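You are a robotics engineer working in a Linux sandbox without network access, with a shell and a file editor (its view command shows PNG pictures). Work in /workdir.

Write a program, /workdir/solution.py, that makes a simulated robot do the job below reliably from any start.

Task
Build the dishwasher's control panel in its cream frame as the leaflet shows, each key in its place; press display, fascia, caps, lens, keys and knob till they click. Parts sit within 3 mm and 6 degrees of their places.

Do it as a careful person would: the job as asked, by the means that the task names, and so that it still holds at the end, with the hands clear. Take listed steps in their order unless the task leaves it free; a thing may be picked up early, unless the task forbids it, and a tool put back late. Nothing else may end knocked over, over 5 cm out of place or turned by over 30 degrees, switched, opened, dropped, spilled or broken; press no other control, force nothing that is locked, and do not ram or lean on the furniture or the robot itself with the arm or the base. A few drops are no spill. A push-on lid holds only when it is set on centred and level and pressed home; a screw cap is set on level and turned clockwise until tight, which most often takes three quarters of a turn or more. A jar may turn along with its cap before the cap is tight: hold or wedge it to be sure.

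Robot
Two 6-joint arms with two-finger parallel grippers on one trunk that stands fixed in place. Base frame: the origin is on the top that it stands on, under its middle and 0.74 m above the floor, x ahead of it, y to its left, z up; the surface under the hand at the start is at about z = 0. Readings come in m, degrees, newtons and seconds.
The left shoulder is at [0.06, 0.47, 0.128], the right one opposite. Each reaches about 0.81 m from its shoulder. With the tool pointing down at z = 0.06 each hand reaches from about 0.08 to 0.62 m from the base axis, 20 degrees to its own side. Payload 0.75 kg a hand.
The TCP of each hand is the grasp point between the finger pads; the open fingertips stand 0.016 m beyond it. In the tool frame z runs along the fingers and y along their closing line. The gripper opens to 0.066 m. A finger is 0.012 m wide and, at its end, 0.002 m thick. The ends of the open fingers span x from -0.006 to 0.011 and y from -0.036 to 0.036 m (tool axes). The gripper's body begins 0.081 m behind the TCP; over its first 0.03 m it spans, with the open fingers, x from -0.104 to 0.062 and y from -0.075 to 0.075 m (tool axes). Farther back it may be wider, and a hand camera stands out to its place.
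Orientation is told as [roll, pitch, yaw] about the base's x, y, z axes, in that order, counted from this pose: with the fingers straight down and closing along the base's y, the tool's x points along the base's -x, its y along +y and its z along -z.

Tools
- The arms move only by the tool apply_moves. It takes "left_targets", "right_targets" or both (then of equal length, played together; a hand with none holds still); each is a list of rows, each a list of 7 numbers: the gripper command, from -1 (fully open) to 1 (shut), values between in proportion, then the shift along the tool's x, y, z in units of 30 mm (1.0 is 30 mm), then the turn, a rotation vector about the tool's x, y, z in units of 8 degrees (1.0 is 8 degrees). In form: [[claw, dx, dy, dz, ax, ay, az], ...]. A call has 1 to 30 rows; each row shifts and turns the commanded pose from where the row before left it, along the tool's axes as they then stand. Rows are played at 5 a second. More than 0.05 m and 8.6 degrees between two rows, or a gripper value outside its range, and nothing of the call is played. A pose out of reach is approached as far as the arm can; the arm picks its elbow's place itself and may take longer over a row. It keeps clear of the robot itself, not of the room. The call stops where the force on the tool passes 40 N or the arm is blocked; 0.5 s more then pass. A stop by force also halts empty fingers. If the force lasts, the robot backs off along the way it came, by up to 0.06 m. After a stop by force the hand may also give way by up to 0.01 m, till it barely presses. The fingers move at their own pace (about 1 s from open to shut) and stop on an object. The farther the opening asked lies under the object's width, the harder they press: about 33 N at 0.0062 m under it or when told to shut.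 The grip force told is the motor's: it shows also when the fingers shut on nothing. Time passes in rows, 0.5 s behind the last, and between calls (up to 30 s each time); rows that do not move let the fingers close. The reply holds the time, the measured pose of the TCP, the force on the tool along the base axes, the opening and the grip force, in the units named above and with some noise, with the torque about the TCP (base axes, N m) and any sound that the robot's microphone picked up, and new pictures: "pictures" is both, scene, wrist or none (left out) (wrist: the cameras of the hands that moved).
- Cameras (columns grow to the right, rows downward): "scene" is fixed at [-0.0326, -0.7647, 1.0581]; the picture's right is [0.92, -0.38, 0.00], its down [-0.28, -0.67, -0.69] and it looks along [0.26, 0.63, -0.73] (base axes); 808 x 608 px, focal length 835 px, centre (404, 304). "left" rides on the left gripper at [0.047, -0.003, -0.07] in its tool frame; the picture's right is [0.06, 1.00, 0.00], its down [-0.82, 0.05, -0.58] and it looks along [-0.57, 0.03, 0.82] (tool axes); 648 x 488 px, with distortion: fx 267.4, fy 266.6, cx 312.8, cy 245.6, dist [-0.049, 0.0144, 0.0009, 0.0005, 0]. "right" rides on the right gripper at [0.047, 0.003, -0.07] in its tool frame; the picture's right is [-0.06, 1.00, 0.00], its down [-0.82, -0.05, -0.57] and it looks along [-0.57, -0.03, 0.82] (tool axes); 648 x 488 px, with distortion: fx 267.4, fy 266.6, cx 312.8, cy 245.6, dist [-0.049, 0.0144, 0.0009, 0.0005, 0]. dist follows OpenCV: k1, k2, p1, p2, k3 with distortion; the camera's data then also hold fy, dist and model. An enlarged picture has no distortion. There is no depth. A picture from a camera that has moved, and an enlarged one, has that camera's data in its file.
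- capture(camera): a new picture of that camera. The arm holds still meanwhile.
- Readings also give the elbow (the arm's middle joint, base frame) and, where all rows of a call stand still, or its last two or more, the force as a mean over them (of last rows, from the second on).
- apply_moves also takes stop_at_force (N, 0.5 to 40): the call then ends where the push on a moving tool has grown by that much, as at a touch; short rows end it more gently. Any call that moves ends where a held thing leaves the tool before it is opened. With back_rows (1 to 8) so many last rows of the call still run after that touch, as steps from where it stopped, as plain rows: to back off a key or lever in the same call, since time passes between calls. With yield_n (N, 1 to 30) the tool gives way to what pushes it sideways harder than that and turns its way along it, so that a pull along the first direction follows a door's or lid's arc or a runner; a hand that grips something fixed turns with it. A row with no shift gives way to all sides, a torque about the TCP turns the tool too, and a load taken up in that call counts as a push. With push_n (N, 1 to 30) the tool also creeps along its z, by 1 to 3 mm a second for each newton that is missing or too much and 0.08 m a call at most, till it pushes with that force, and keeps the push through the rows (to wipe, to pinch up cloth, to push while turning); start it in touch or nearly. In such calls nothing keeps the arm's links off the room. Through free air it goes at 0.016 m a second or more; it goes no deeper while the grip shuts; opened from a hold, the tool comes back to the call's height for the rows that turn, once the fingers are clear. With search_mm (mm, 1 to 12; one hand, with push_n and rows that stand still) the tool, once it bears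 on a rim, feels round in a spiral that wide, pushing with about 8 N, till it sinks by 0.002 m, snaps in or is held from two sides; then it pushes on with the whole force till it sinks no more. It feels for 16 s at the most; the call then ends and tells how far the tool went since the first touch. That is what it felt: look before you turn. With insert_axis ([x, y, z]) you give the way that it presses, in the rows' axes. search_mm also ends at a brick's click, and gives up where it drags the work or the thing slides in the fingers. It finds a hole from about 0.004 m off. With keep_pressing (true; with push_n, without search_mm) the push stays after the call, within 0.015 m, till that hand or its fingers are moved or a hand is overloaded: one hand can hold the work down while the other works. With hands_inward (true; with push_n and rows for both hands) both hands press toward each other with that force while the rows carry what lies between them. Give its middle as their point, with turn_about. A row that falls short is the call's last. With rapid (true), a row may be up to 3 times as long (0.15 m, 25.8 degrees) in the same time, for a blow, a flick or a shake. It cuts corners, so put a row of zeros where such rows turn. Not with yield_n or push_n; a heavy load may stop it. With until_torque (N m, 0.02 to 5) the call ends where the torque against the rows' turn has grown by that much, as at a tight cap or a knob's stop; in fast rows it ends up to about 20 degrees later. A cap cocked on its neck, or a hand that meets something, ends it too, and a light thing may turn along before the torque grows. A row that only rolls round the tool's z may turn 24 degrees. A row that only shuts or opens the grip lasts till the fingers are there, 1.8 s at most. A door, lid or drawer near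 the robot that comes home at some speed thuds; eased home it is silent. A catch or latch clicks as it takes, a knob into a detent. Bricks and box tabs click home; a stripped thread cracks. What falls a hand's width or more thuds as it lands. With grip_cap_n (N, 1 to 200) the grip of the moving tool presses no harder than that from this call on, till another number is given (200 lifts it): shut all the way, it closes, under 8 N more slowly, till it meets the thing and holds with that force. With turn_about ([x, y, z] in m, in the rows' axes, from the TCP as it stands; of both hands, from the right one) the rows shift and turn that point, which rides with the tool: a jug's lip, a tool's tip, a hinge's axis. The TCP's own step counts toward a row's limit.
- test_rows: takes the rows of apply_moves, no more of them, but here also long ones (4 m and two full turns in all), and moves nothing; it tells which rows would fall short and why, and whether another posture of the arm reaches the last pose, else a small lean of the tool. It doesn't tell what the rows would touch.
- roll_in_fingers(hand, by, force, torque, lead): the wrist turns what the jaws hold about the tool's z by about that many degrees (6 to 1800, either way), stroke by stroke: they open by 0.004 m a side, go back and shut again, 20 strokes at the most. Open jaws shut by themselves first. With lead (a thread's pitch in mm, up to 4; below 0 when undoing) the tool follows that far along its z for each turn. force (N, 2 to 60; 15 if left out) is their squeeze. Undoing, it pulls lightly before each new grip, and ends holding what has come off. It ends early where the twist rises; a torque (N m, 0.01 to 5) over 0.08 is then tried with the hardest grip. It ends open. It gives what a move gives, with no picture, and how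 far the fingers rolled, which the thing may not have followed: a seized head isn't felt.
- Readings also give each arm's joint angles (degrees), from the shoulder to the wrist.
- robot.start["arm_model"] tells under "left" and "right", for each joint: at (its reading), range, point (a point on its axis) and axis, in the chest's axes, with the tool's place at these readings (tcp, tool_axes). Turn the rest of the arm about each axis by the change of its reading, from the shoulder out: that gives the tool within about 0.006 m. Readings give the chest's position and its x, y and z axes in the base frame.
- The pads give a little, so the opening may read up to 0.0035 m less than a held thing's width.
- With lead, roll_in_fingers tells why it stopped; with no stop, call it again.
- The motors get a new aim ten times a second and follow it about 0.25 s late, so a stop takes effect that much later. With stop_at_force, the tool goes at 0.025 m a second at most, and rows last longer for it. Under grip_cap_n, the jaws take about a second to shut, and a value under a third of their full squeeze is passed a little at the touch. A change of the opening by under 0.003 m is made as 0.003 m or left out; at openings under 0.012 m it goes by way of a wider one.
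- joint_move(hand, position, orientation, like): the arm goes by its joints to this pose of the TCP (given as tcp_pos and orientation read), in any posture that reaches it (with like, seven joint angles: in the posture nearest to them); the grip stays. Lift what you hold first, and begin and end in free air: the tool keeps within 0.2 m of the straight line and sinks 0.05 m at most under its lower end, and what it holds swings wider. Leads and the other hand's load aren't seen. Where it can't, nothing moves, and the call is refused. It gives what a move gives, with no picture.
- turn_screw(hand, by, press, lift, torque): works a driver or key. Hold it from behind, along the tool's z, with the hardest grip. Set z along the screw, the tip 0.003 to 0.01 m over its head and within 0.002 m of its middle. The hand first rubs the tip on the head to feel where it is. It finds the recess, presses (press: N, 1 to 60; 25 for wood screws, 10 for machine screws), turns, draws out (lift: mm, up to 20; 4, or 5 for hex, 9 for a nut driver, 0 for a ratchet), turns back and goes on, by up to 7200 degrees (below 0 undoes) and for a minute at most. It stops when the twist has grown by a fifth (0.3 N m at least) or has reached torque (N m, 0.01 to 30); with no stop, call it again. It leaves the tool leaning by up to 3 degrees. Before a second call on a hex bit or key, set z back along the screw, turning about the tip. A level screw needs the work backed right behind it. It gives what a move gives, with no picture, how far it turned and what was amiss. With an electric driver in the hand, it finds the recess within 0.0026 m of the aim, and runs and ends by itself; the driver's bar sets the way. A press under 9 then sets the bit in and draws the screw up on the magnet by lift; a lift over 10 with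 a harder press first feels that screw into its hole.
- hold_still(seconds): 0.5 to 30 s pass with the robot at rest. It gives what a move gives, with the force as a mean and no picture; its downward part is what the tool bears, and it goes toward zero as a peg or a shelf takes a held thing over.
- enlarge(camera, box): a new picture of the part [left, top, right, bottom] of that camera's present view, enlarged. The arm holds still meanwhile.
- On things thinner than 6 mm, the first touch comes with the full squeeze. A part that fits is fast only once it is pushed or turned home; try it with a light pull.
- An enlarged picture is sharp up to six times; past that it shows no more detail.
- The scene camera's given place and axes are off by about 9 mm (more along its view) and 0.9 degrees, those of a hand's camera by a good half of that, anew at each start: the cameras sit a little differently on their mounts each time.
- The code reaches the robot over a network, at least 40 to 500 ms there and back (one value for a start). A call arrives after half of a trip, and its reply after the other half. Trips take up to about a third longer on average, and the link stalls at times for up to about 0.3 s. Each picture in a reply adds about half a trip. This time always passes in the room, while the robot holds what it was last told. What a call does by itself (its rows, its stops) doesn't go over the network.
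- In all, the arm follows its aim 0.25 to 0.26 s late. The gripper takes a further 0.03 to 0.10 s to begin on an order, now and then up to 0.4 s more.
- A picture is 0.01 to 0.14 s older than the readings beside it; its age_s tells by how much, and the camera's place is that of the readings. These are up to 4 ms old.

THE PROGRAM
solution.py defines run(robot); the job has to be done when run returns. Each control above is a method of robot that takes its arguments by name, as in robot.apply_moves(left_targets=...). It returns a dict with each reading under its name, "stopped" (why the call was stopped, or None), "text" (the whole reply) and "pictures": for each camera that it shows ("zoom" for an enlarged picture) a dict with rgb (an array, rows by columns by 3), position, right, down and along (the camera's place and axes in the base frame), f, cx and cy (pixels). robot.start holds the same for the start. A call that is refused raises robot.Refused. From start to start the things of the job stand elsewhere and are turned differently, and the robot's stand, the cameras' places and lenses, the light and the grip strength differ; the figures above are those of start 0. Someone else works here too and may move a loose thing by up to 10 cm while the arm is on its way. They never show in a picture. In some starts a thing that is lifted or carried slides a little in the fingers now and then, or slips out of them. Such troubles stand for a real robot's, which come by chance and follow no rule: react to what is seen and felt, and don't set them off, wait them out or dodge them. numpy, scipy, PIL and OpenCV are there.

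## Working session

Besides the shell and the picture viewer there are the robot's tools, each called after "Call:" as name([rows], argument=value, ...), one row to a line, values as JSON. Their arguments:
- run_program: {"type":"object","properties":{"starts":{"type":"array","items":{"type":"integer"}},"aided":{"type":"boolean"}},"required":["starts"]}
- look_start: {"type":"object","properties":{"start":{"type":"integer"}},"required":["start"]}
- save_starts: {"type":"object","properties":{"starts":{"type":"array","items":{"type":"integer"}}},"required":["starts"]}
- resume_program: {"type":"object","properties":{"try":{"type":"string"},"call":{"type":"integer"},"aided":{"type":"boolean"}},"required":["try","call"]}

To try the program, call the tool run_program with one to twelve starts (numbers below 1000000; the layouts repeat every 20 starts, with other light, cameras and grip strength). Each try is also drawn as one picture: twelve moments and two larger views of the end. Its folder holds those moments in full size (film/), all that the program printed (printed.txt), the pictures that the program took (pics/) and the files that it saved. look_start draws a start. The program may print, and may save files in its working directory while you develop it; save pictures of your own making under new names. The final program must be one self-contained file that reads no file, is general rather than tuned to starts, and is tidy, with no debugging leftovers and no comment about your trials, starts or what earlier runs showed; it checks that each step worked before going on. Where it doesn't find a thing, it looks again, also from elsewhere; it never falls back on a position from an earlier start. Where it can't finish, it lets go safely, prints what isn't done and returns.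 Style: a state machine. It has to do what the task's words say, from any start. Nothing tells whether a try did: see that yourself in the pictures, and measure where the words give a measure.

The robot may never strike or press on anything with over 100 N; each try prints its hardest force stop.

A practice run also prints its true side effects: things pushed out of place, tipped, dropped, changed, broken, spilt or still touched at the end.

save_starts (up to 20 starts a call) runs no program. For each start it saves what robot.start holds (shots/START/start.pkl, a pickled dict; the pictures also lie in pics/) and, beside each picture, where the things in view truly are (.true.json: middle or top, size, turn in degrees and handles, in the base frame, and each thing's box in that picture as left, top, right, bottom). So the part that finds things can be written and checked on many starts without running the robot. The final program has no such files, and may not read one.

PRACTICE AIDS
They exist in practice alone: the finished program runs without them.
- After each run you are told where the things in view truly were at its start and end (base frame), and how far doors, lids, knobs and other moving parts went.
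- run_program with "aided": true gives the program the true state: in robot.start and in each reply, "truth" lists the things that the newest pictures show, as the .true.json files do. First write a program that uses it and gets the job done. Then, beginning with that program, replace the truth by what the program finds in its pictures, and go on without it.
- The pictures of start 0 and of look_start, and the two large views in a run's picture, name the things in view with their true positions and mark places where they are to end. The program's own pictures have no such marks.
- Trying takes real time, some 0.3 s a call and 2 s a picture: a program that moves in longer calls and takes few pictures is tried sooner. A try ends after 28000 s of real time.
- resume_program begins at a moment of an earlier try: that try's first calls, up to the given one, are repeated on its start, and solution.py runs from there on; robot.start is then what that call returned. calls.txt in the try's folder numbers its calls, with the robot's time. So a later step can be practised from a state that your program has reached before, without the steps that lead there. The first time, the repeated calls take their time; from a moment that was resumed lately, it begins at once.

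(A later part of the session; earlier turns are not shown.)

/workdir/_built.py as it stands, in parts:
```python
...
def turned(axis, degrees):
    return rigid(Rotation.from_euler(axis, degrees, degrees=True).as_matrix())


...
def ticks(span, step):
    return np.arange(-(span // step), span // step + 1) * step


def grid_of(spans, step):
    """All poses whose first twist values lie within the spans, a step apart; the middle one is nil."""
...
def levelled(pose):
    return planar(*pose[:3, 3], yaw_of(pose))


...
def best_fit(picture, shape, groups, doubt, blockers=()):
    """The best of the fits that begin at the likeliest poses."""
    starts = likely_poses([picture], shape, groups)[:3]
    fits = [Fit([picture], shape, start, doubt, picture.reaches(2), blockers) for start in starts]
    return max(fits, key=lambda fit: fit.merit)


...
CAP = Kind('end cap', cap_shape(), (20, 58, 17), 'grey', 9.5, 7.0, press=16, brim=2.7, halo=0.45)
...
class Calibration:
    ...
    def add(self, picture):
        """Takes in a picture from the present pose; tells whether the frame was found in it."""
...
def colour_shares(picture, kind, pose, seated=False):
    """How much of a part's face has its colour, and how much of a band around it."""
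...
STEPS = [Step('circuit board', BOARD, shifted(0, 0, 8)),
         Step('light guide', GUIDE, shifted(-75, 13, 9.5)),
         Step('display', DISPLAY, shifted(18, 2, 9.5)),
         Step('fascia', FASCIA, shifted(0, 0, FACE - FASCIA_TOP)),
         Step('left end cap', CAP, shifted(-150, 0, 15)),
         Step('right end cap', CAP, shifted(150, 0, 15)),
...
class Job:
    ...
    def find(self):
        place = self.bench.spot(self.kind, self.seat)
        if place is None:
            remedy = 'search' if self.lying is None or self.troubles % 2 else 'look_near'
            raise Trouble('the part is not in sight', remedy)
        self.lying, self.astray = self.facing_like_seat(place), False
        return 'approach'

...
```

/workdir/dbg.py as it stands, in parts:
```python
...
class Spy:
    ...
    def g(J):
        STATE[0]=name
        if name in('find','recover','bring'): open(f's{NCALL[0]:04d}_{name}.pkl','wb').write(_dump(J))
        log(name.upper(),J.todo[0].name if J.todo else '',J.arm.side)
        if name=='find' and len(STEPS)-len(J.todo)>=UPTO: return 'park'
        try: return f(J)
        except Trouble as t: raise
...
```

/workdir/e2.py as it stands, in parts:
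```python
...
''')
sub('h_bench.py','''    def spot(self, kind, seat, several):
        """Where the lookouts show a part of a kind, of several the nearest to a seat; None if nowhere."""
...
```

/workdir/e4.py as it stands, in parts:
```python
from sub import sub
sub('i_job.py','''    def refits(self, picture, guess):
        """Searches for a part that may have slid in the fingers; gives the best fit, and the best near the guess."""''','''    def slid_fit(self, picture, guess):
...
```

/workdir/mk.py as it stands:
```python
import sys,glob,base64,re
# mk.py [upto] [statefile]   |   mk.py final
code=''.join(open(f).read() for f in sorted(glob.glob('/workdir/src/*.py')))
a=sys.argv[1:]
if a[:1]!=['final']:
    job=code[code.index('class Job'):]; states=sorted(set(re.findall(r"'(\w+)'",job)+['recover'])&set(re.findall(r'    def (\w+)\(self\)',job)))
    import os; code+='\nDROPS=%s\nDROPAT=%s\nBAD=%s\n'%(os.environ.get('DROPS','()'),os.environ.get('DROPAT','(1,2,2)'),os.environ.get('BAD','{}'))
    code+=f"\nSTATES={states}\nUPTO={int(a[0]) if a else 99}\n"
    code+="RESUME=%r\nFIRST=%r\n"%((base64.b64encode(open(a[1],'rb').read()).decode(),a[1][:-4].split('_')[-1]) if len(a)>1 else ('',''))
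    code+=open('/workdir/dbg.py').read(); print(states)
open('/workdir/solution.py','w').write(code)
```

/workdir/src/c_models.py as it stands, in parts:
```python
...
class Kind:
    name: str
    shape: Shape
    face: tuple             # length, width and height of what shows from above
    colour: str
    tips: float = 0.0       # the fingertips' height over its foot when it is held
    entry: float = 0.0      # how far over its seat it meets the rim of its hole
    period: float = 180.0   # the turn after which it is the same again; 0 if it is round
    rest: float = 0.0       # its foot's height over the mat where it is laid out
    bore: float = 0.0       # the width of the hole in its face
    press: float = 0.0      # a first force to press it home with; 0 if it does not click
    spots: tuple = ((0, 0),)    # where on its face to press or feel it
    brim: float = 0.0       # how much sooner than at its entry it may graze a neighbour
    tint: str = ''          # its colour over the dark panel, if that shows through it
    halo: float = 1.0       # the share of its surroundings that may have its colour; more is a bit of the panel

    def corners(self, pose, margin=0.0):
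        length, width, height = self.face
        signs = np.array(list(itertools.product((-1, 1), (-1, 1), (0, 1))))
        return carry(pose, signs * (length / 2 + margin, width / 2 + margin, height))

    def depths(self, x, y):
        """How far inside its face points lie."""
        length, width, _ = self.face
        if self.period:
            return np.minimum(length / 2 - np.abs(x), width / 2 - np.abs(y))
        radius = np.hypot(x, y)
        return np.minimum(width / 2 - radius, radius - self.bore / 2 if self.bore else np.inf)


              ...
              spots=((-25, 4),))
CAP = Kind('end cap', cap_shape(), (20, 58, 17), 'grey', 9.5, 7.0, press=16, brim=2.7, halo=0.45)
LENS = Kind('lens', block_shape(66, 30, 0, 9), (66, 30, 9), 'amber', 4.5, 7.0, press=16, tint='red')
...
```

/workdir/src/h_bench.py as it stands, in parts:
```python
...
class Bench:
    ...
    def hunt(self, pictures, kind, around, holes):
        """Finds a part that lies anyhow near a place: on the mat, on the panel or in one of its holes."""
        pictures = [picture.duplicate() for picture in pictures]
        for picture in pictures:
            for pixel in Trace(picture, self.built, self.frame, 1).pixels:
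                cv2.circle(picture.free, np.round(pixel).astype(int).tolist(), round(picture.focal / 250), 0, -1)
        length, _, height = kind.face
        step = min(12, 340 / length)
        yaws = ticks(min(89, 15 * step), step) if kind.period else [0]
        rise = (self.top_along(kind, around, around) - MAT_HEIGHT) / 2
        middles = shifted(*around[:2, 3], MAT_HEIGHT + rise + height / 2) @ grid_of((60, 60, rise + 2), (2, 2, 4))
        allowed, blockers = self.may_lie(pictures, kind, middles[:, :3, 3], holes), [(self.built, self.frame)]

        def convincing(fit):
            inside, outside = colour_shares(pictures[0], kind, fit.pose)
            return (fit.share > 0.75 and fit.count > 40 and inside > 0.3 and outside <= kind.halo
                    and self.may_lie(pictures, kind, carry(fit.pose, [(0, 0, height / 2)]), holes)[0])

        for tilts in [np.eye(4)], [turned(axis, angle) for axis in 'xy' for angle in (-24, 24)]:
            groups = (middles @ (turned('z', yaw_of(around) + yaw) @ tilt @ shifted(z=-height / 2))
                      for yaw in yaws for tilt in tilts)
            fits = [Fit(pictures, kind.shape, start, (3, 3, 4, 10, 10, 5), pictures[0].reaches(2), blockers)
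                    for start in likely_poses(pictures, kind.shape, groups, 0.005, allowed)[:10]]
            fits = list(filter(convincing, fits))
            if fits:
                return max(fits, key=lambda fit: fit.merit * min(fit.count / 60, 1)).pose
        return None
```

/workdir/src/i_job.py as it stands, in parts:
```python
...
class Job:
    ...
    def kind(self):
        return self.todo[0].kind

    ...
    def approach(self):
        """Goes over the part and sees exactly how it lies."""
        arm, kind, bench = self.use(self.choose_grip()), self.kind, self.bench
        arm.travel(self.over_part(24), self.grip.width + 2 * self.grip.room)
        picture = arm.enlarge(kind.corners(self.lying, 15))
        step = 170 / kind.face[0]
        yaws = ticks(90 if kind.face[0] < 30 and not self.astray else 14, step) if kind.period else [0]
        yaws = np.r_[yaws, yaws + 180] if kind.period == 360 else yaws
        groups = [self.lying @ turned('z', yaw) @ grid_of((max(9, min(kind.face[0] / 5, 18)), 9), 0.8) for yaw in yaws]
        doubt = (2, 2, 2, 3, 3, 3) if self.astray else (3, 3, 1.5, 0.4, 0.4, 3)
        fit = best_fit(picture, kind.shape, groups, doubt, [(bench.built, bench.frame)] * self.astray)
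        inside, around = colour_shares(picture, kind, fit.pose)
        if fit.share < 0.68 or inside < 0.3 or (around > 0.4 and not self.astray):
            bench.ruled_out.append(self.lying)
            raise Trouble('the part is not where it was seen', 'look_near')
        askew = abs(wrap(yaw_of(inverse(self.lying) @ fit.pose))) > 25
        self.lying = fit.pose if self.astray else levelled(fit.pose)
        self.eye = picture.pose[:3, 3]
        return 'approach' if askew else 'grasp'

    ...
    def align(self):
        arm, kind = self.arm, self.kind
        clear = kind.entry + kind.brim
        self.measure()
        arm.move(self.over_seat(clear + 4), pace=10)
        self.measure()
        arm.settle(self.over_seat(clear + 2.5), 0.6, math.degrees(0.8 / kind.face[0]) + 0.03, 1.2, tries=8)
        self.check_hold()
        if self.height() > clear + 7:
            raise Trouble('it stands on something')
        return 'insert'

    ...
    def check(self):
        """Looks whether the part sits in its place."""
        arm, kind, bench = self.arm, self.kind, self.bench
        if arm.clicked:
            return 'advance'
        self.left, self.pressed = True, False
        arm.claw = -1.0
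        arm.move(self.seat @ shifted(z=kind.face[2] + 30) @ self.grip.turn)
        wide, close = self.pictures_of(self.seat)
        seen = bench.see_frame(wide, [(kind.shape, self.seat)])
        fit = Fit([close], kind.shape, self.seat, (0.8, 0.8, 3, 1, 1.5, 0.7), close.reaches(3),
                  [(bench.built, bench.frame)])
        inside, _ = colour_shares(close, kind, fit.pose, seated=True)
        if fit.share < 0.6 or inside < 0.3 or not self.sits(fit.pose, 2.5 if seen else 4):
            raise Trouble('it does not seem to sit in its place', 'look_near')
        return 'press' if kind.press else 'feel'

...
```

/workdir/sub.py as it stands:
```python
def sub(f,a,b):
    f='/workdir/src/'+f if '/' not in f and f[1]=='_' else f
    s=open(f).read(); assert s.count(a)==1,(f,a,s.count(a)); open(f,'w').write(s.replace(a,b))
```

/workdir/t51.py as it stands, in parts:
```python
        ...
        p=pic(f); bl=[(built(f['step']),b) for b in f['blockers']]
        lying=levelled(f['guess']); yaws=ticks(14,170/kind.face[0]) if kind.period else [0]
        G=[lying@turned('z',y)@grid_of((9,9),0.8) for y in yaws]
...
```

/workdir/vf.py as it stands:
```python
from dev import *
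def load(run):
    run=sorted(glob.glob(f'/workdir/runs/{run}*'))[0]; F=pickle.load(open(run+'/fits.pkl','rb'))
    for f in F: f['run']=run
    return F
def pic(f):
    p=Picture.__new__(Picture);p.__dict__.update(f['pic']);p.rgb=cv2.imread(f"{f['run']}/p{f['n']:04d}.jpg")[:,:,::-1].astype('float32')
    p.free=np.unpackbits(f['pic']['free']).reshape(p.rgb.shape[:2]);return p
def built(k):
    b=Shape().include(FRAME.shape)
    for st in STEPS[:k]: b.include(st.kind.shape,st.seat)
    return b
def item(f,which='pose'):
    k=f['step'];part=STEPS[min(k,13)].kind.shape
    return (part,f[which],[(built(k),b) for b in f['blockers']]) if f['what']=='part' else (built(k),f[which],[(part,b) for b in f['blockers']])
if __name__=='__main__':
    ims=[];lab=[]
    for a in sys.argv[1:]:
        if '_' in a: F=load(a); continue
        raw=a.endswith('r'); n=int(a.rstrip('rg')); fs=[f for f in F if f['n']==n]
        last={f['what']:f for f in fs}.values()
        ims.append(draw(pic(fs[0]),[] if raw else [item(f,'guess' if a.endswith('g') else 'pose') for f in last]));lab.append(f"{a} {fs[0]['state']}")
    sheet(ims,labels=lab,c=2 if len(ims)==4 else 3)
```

View /workdir/v/a.png

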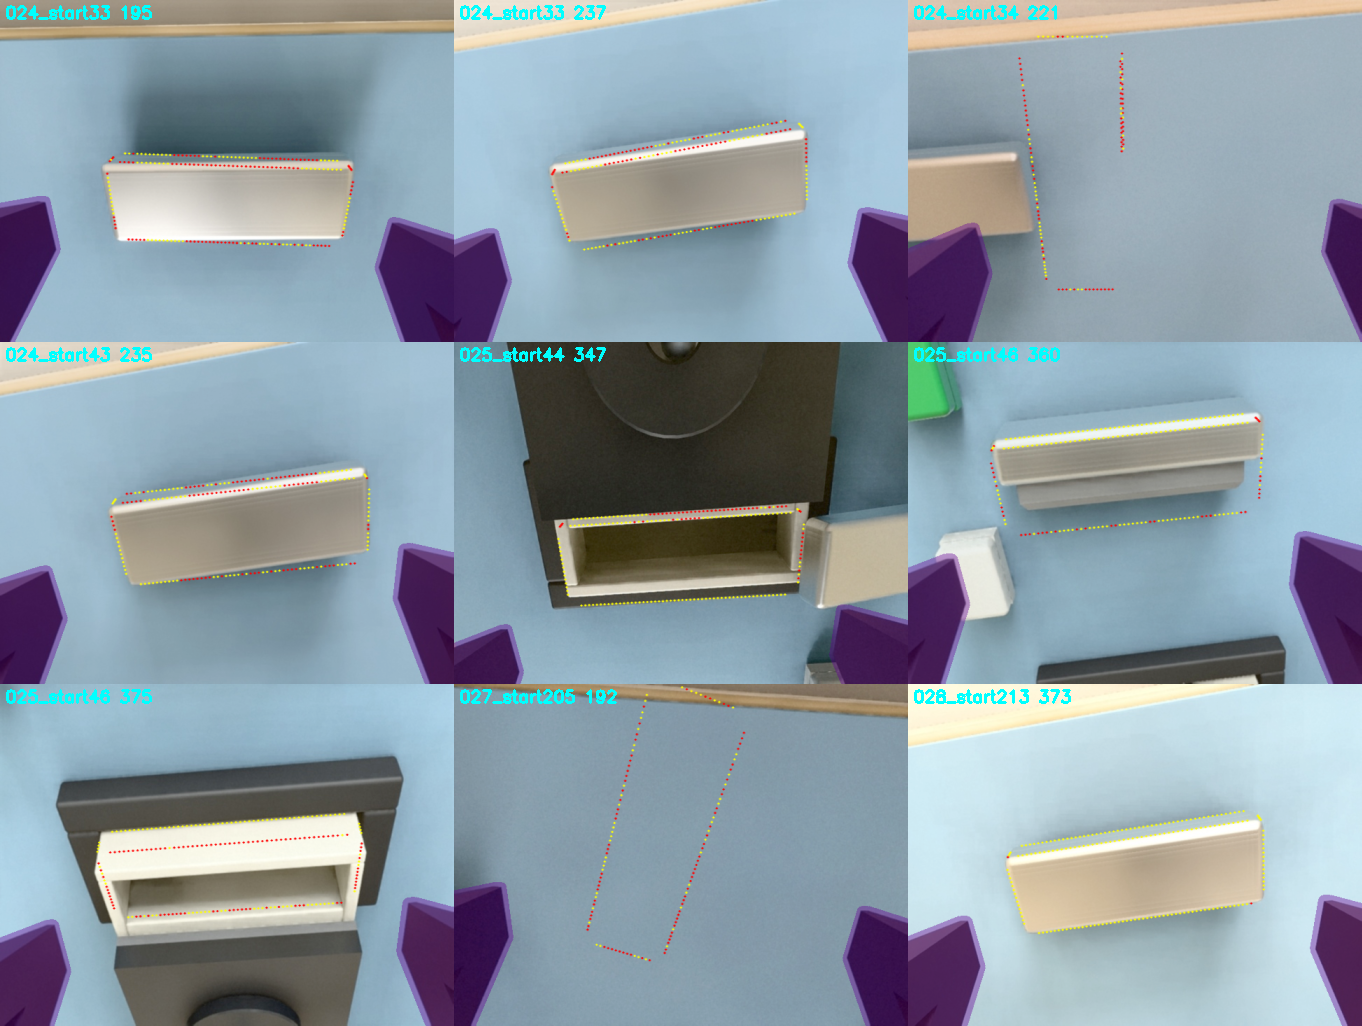

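```bash
cd /workdir && python3 - <<'E'
from sub import sub
sub('i_job.py','step = 170 / kind.face[0]','step = 170 / max(kind.face)')
sub('i_job.py','math.degrees(0.8 / kind.face[0]) + 0.03','math.degrees(0.8 / max(kind.face)) + 0.03')
sub('h_bench.py','''        length, _, height = kind.face
        step = min(12, 340 / length)
''','''        height, step = kind.face[2], min(12, 340 / max(kind.face))
''')
E
sed -i 's#170/kind.face\[0\]#170/max(kind.face)#' t51.py t50.py; python3 t51.py | grep cap; python3 -c "import dev"; (python3 t33.py 0 021 024 025 027 028 > o1.txt & python3 t33.py 1 021 024 025 027 028 > o2.txt; wait); cat o1.txt o2.txt | cut -d' ' -f1 | sort | uniq -c; cat o1.txt o2.txt | grep -v '^ok\|^none'; cat o1.txt o2.txt | grep 'end cap\|dial\|knob' | grep '^ok' | cut -c1-150
```

```text
024_33 195 end cap  old 0.40 new 0.96 wide 0.98 z-1.3 heights 0.96 z-1.3
024_33 237 end cap  old 0.50 new 0.92 wide 0.94 z-0.5 heights 0.95 z-0.7
024_34 221 end cap  old 0.24 new 0.40 wide 0.28 z1.0 heights 0.23 z5.9
024_43 235 end cap  old 0.56 new 0.95 wide 0.96 z-0.7 heights 0.96 z-0.9
025_44 347 end cap astray old 0.37 new 1.00 wide 1.00 z5.1 heights 1.00 z5.1
025_46 360 end cap astray old 0.63 new 0.81 wide 0.79 z3.5 heights 0.81 z3.7
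025_46 375 end cap astray old 0.67 new 0.69 wide 0.65 z8.8 heights 0.67 z10.1
027_205 192 end cap  old 0.33 new 0.35 wide 0.40 z1.2 heights 0.34 z-4.4
028_213 373 end cap  old 0.54 new 0.99 wide 0.99 z-0.4 heights 0.99 z-0.6
028_223 175 end cap  old 0.14 new 0.16 wide 0.21 z-3.1 heights 0.23 z-5.2
028_223 220 end cap  old 0.49 new 0.95 wide 0.95 z-0.7 heights 0.96 z-2.1
      3 FALSE
      9 miss
     23 none
     64 ok
miss  025_45/0439 power k true [ 8. 65.  7.] y-2 t0 now None 7s
miss  025_46/0252 end cap true [-156.   45.   21.] y1 t34 now None 18s
miss  025_46/0264 end cap true [-156.   45.   21.] y1 t34 now None 17s
miss  028_213/0238 light g true [-76.  12.  15.] y-0 t0 now None 14s
miss  025_44/0354 end cap true [154.  55.  15.] y-0 t17 now None 22s
miss  025_45/0746 dial ri true [115.  48.  18.] y-1 t45 now None 2s
FALSE 025_46/0239 end cap true [-154.   45.   21.] y-0 t35 now [-151.   -7.   10.] y1 t6 n159 s0.82 m0.79 c0.58/0.39 4s
miss  025_46/0258 end cap true [-156.   45.   21.] y1 t34 now None 18s
miss  025_46/0278 end cap true [-156.   45.   21.] y1 t34 now None 18s
FALSE 025_46/0357 end cap true [230.   2.  10.] y2 t90 now [215.   3.  15.] y-2 t1 n348 s0.80 m0.75 c0.88/0.33 5s
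miss  028_213/0195 light g true [-76.  13.  15.] y-0 t0 now None 14s
FALSE 028_223/0182 end cap true [-357.  211.    9.] y-0 t0 now [-355.  201.    8.] y-1 t3 n254 s0.78 m0.73 c0.81/0.05 4s
ok    021_25/0229 end cap true [-389.   72.    9.] y-0 t0 now [-391.   70.    7.] y0 t2 n329 s0.81 m0.77 c1.00/0.00 4s
ok    021_28/0231 end cap true [375. 184.   9.] y-0 t0 now [376. 183.  10.] y-0 t3 n274 s0.93 m0.88 c1.00/0.00 4s
ok    024_33/0202 end cap true [-395.  130.    9.] y-0 t0 now [-394.  131.    8.] y-0 t4 n330 s0.95 m0.89 c1.00/0.00 3s
ok    024_43/0242 end cap true [395. 130.   9.] y-0 t0 now [393. 132.   8.] y0 t3 n276 s0.94 m0.90 c1.00/0.00 3s
ok    025_44/0345 end cap true [154.  55.  15.] y-0 t17 now [154.  58.  13.] y1 t20 n281 s0.86 m0.82 c0.99/0.15 21s
ok    025_44/0360 end cap true [154.  55.  15.] y-0 t17 now [154.  59.  13.] y1 t20 n280 s0.86 m0.81 c0.98/0.15 22s
ok    025_45/0239 end cap true [-152.   62.    9.] y-1 t2 now [-151.   64.    9.] y-1 t4 n281 s0.95 m0.92 c1.00/0.13 4s
ok    025_45/0759 dial ri true [112.  54.   3.] y8 t0 now [111.  53.   6.] y-2 t3 n210 s0.99 m0.96 c1.00/0.19 1s
ok    025_45/0840 knob true [114.  47.   9.] y-1 t0 now [113.  48.   9.] y-3 t0 n203 s0.94 m0.90 c0.98/0.28 1s
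ok    025_45/0855 knob true [114.  47.   9.] y-1 t0 now [114.  47.   8.] y4 t0 n269 s0.87 m0.82 c0.99/0.29 1s
ok    025_46/0335 end cap true [-156.   60.   13.] y1 t11 now [-156.   60.   13.] y1 t11 n278 s0.97 m0.91 c1.00/0.17 4s
ok    025_46/0367 end cap true [230.   2.  10.] y2 t90 now [233.   1.  12.] y-2 t32 n383 s0.81 m0.78 c0.96/0.00 15s
ok    025_47/0313 end cap true [338. 115.   9.] y-2 t0 now [338. 114.   8.] y-2 t2 n332 s0.85 m0.82 c1.00/0.00 4s
ok    028_215/0552 dial ri true [111.   0.  38.] y1 t7 now [110.  -0.  41.] y0 t7 n203 s0.84 m0.80 c1.00/0.84 1s
ok    028_219/0574 dial ri true [111.   1.  38.] y1 t7 now [111.   1.  39.] y-0 t7 n224 s0.88 m0.82 c1.00/0.86 1s
ok    028_223/0227 end cap true [394. 130.   9.] y-0 t0 now [394. 128.   8.] y-0 t2 n277 s0.96 m0.92 c1.00/0.00 3s
ok    021_22/0301 end cap true [404. 180.   9.] y-0 t0 now [404. 181.   4.] y-0 t2 n274 s0.92 m0.88 c0.99/0.00 4s
ok    024_33/0244 end cap true [395. 130.   9.] y-0 t0 now [395. 129.   7.] y-0 t3 n330 s0.86 m0.79 c1.00/0.00 4s
ok    024_34/0228 end cap true [400. 184.   9.] y-0 t0 now [399. 185.  11.] y0 t2 n274 s0.96 m0.92 c1.00/0.00 3s
ok    025_44/0290 end cap true [-194.   75.    9.] y-2 t0 now [-194.   76.    7.] y-3 t5 n273 s0.88 m0.83 c0.99/0.00 4s
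ok    025_44/0366 end cap true [154.  55.  15.] y-0 t17 now [154.  56.  15.] y-1 t18 n261 s0.96 m0.90 c1.00/0.20 22s
ok    025_45/0290 end cap true [395. 129.   9.] y2 t0 now [394. 128.   9.] y2 t3 n279 s0.97 m0.96 c1.00/0.00 4s
ok    025_45/0827 knob true [114.  47.   9.] y-1 t0 now [113.  47.  10.] y-0 t0 n173 s0.91 m0.89 c0.97/0.28 1s
ok    025_45/0849 knob true [114.  47.   9.] y-1 t0 now [113.  48.  10.] y0 t0 n280 s0.79 m0.76 c0.98/0.29 1s
ok    025_47/0260 end cap true [-155.   62.   13.] y3 t11 now [-155.   61.   13.] y3 t11 n279 s1.00 m0.97 c1.00/0.11 4s
ok    028_213/0380 end cap true [395. 130.   9.] y-0 t0 now [396. 129.   7.] y-0 t2 n328 s0.92 m0.86 c1.00/0.00 4s
```

```bash
cd /workdir && cat > t52.py <<'E'
from vf import *
import collections
D=collections.defaultdict(list)
for run in sorted(glob.glob('runs/02[14578]_*')):
    F=load(run[5:]); seen=set()
    for f in F:
        if f['what']!='part' or f['state'] not in('approach','check') or f['n'] in seen: continue
        seen.add(f['n']); kind=STEPS[f['step']].kind
        old=max((g for g in F if g['n']==f['n'] and g['what']=='part'),key=lambda g:g['share'])
        if old['share']<0.68: continue
        D[kind.name,f['state']].append((round(colour_shares(pic(f),kind,old['pose'],f['state']=='check')[0],2),run[5:].replace('start','')+'/%d'%f['n']))
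for k,v in sorted(D.items()): v.sort(); print(k,len(v),'median',v[len(v)//2][0],' '.join('%.2f@%s'%q for q in v[:4]))
F=load('025_start44'); f=[f for f in F if f['n']==347][0]; p=pic(f)
fit=best_fit(p,CAP.shape,[levelled(f['guess'])@turned('z',y)@grid_of((9,9),0.8) for y in ticks(14,3)],f['doubt'],[(built(5),f['blockers'][0])]); print(fit.share,colour_shares(p,CAP,fit.pose))
E
python3 t52.py
```

```text
('circuit board', 'approach') 41 median 0.48 0.41@021_21/52 0.42@025_45/52 0.43@028_218/50 0.44@024_31/51
('circuit board', 'check') 40 median 0.51 0.41@021_21/69 0.41@025_45/68 0.42@021_28/67 0.43@027_209/67
('dial ring', 'approach') 39 median 1.0 0.85@021_28/558 0.89@024_30/475 0.93@024_29/547 0.93@024_35/482
('dial ring', 'check') 37 median 0.99 0.88@024_35/506 0.89@024_30/497 0.90@024_36/527 0.91@024_29/574
('display', 'approach') 46 median 0.91 0.70@021_22/191 0.79@021_22/170 0.81@027_205/122 0.83@028_221/115
('display', 'check') 43 median 0.93 0.06@025_44/177 0.78@021_22/213 0.79@021_22/142 0.82@021_22/155
('end cap', 'approach') 91 median 1.0 0.64@025_46/390 0.77@025_46/241 0.99@025_45/218 1.00@021_20/251
('end cap', 'check') 80 median 1.0 0.72@025_44/339 1.00@021_20/275 1.00@021_20/314 1.00@021_21/202
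('fascia', 'approach') 46 median 0.88 0.73@021_27/147 0.77@028_221/153 0.81@024_33/163 0.81@027_203/162
('fascia', 'check') 41 median 0.9 0.71@024_35/176 0.74@021_28/178 0.77@024_30/177 0.80@021_27/172
('knob', 'approach') 38 median 0.96 0.93@024_32/581 0.93@024_37/550 0.93@027_211/564 0.93@028_222/528
('knob', 'check') 36 median 0.98 0.97@021_28/637 0.97@024_30/539 0.97@024_35/549 0.97@024_36/569
('lens', 'approach') 48 median 1.0 0.81@027_211/315 0.94@028_215/286 0.95@025_44/481 0.95@025_44/525
('lens', 'check') 43 median 0.72 0.00@025_45/338 0.02@025_44/422 0.03@025_47/368 0.37@028_215/313
('light guide', 'approach') 43 median 1.0 1.00@021_20/88 1.00@021_21/83 1.00@021_22/82 1.00@021_24/86
('light guide', 'check') 40 median 0.99 0.98@025_44/147 0.99@021_20/107 0.99@021_22/105 0.99@021_24/111
('option key', 'approach') 161 median 1.0 0.67@025_45/545 1.00@021_20/410 1.00@021_20/424 1.00@021_20/461
('option key', 'check') 108 median 1.0 1.00@021_20/451 1.00@021_20/498 1.00@021_21/469 1.00@021_22/474
('power key', 'approach') 68 median 1.0 0.94@021_21/302 0.98@024_37/319 0.99@028_213/468 1.00@021_20/363
('power key', 'check') 34 median 1.0 0.97@021_21/326 1.00@021_22/437 1.00@021_24/357 1.00@021_27/330
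('start key', 'approach') 38 median 1.0 0.94@021_22/554 1.00@021_20/558 1.00@021_24/484 1.00@021_25/531
('start key', 'check') 37 median 1.0 0.00@025_45/680 1.00@021_20/586 1.00@021_22/575 1.00@021_24/508
1.0 [np.float64(0.4641711229946524), np.float64(0.46375)]
```

```bash
cd /workdir && python3 - <<'E'
from sub import sub
sub('c_models.py','''    halo: float = 1.0 ''','''    cover: float = 0.3      # the share of its face that must have its colour
    halo: float = 1.0 ''')
sub('c_models.py','press=16, brim=2.7, halo=0.45)','press=16, brim=2.7, cover=0.8, halo=0.45)')
sub('h_bench.py','fit.count > 40 and inside > 0.3 and','fit.count > 40 and inside > kind.cover and')
sub('i_job.py','if fit.share < 0.68 or inside < 0.3 or','if fit.share < 0.68 or inside < kind.cover or')
sub('i_job.py','if fit.share < 0.6 or inside < 0.3 or','if fit.share < 0.6 or inside < kind.cover or')
E
python3 -c "import dev"; (python3 t33.py 0 025_start44 025_start46 028_start223 > o1.txt & python3 t33.py 1 025_start44 025_start46 028_start223 > o2.txt; wait); cat o1.txt o2.txt | grep 'end cap' | cut -c1-140; python3 mk.py 14 && python3 mock.py 012 0 | tail -4 && python3 mock.py 1 0.08 3 | tail -3
```

```text
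ok    025_44/0290 end cap true [-194.   75.    9.] y-2 t0 now [-194.   76.    7.] y-3 t5 n273 s0.88 m0.83 c0.99/0.00 5s
miss  025_44/0354 end cap true [154.  55.  15.] y-0 t17 now None 23s
ok    025_44/0366 end cap true [154.  55.  15.] y-0 t17 now [154.  56.  15.] y-1 t18 n261 s0.96 m0.90 c1.00/0.20 24s
miss  025_46/0252 end cap true [-156.   45.   21.] y1 t34 now None 20s
miss  025_46/0264 end cap true [-156.   45.   21.] y1 t34 now None 20s
ok    025_46/0335 end cap true [-156.   60.   13.] y1 t11 now [-156.   60.   13.] y1 t11 n278 s0.97 m0.91 c1.00/0.17 5s
ok    025_46/0367 end cap true [230.   2.  10.] y2 t90 now [233.   1.  12.] y-2 t32 n383 s0.81 m0.78 c0.96/0.00 17s
none  025_46/0382 end cap true [230.   2.  10.] y2 t90 now None 23s
none  025_46/0402 end cap true [230.   2.  10.] y2 t90 now None 24s
ok    028_223/0227 end cap true [394. 130.   9.] y-0 t0 now [394. 128.   8.] y-0 t2 n277 s0.96 m0.92 c1.00/0.00 4s
['advance', 'align', 'approach', 'bring', 'check', 'feel', 'find', 'give_up', 'grasp', 'insert', 'look_near', 'park', 'press', 'recover', 'search', 'set_down', 'survey']
The panel is built.
layout 1 clock 735 calls 485
The panel is built.
layout 2 clock 670 calls 456
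knob: stopped in row 1: the held thing left the tool
The panel is built.
layout 1 clock 829 calls 532
Traceback (most recent call last):
  File "/workdir/t33.py", line 2, in <module>
    from ld import *
  File "/workdir/ld.py", line 1, in <module>
    from dev import *
  File "/workdir/dev.py", line 45, in <module>
    np.set_printoptions(precision=2,suppress=True,linewidth=200)
    ^^
NameError: name 'np' is not defined
```

```bash
cd /workdir && cp -r src bak/src_029 && python3 mk.py 14 >/dev/null && grep -n "^DROPS\|^BAD\|^UPTO\|^RESUME" solution.py | cut -c1-200
```

```text
1752:DROPS=()
1754:BAD={}
1757:UPTO=14
1758:RESUME=''
```

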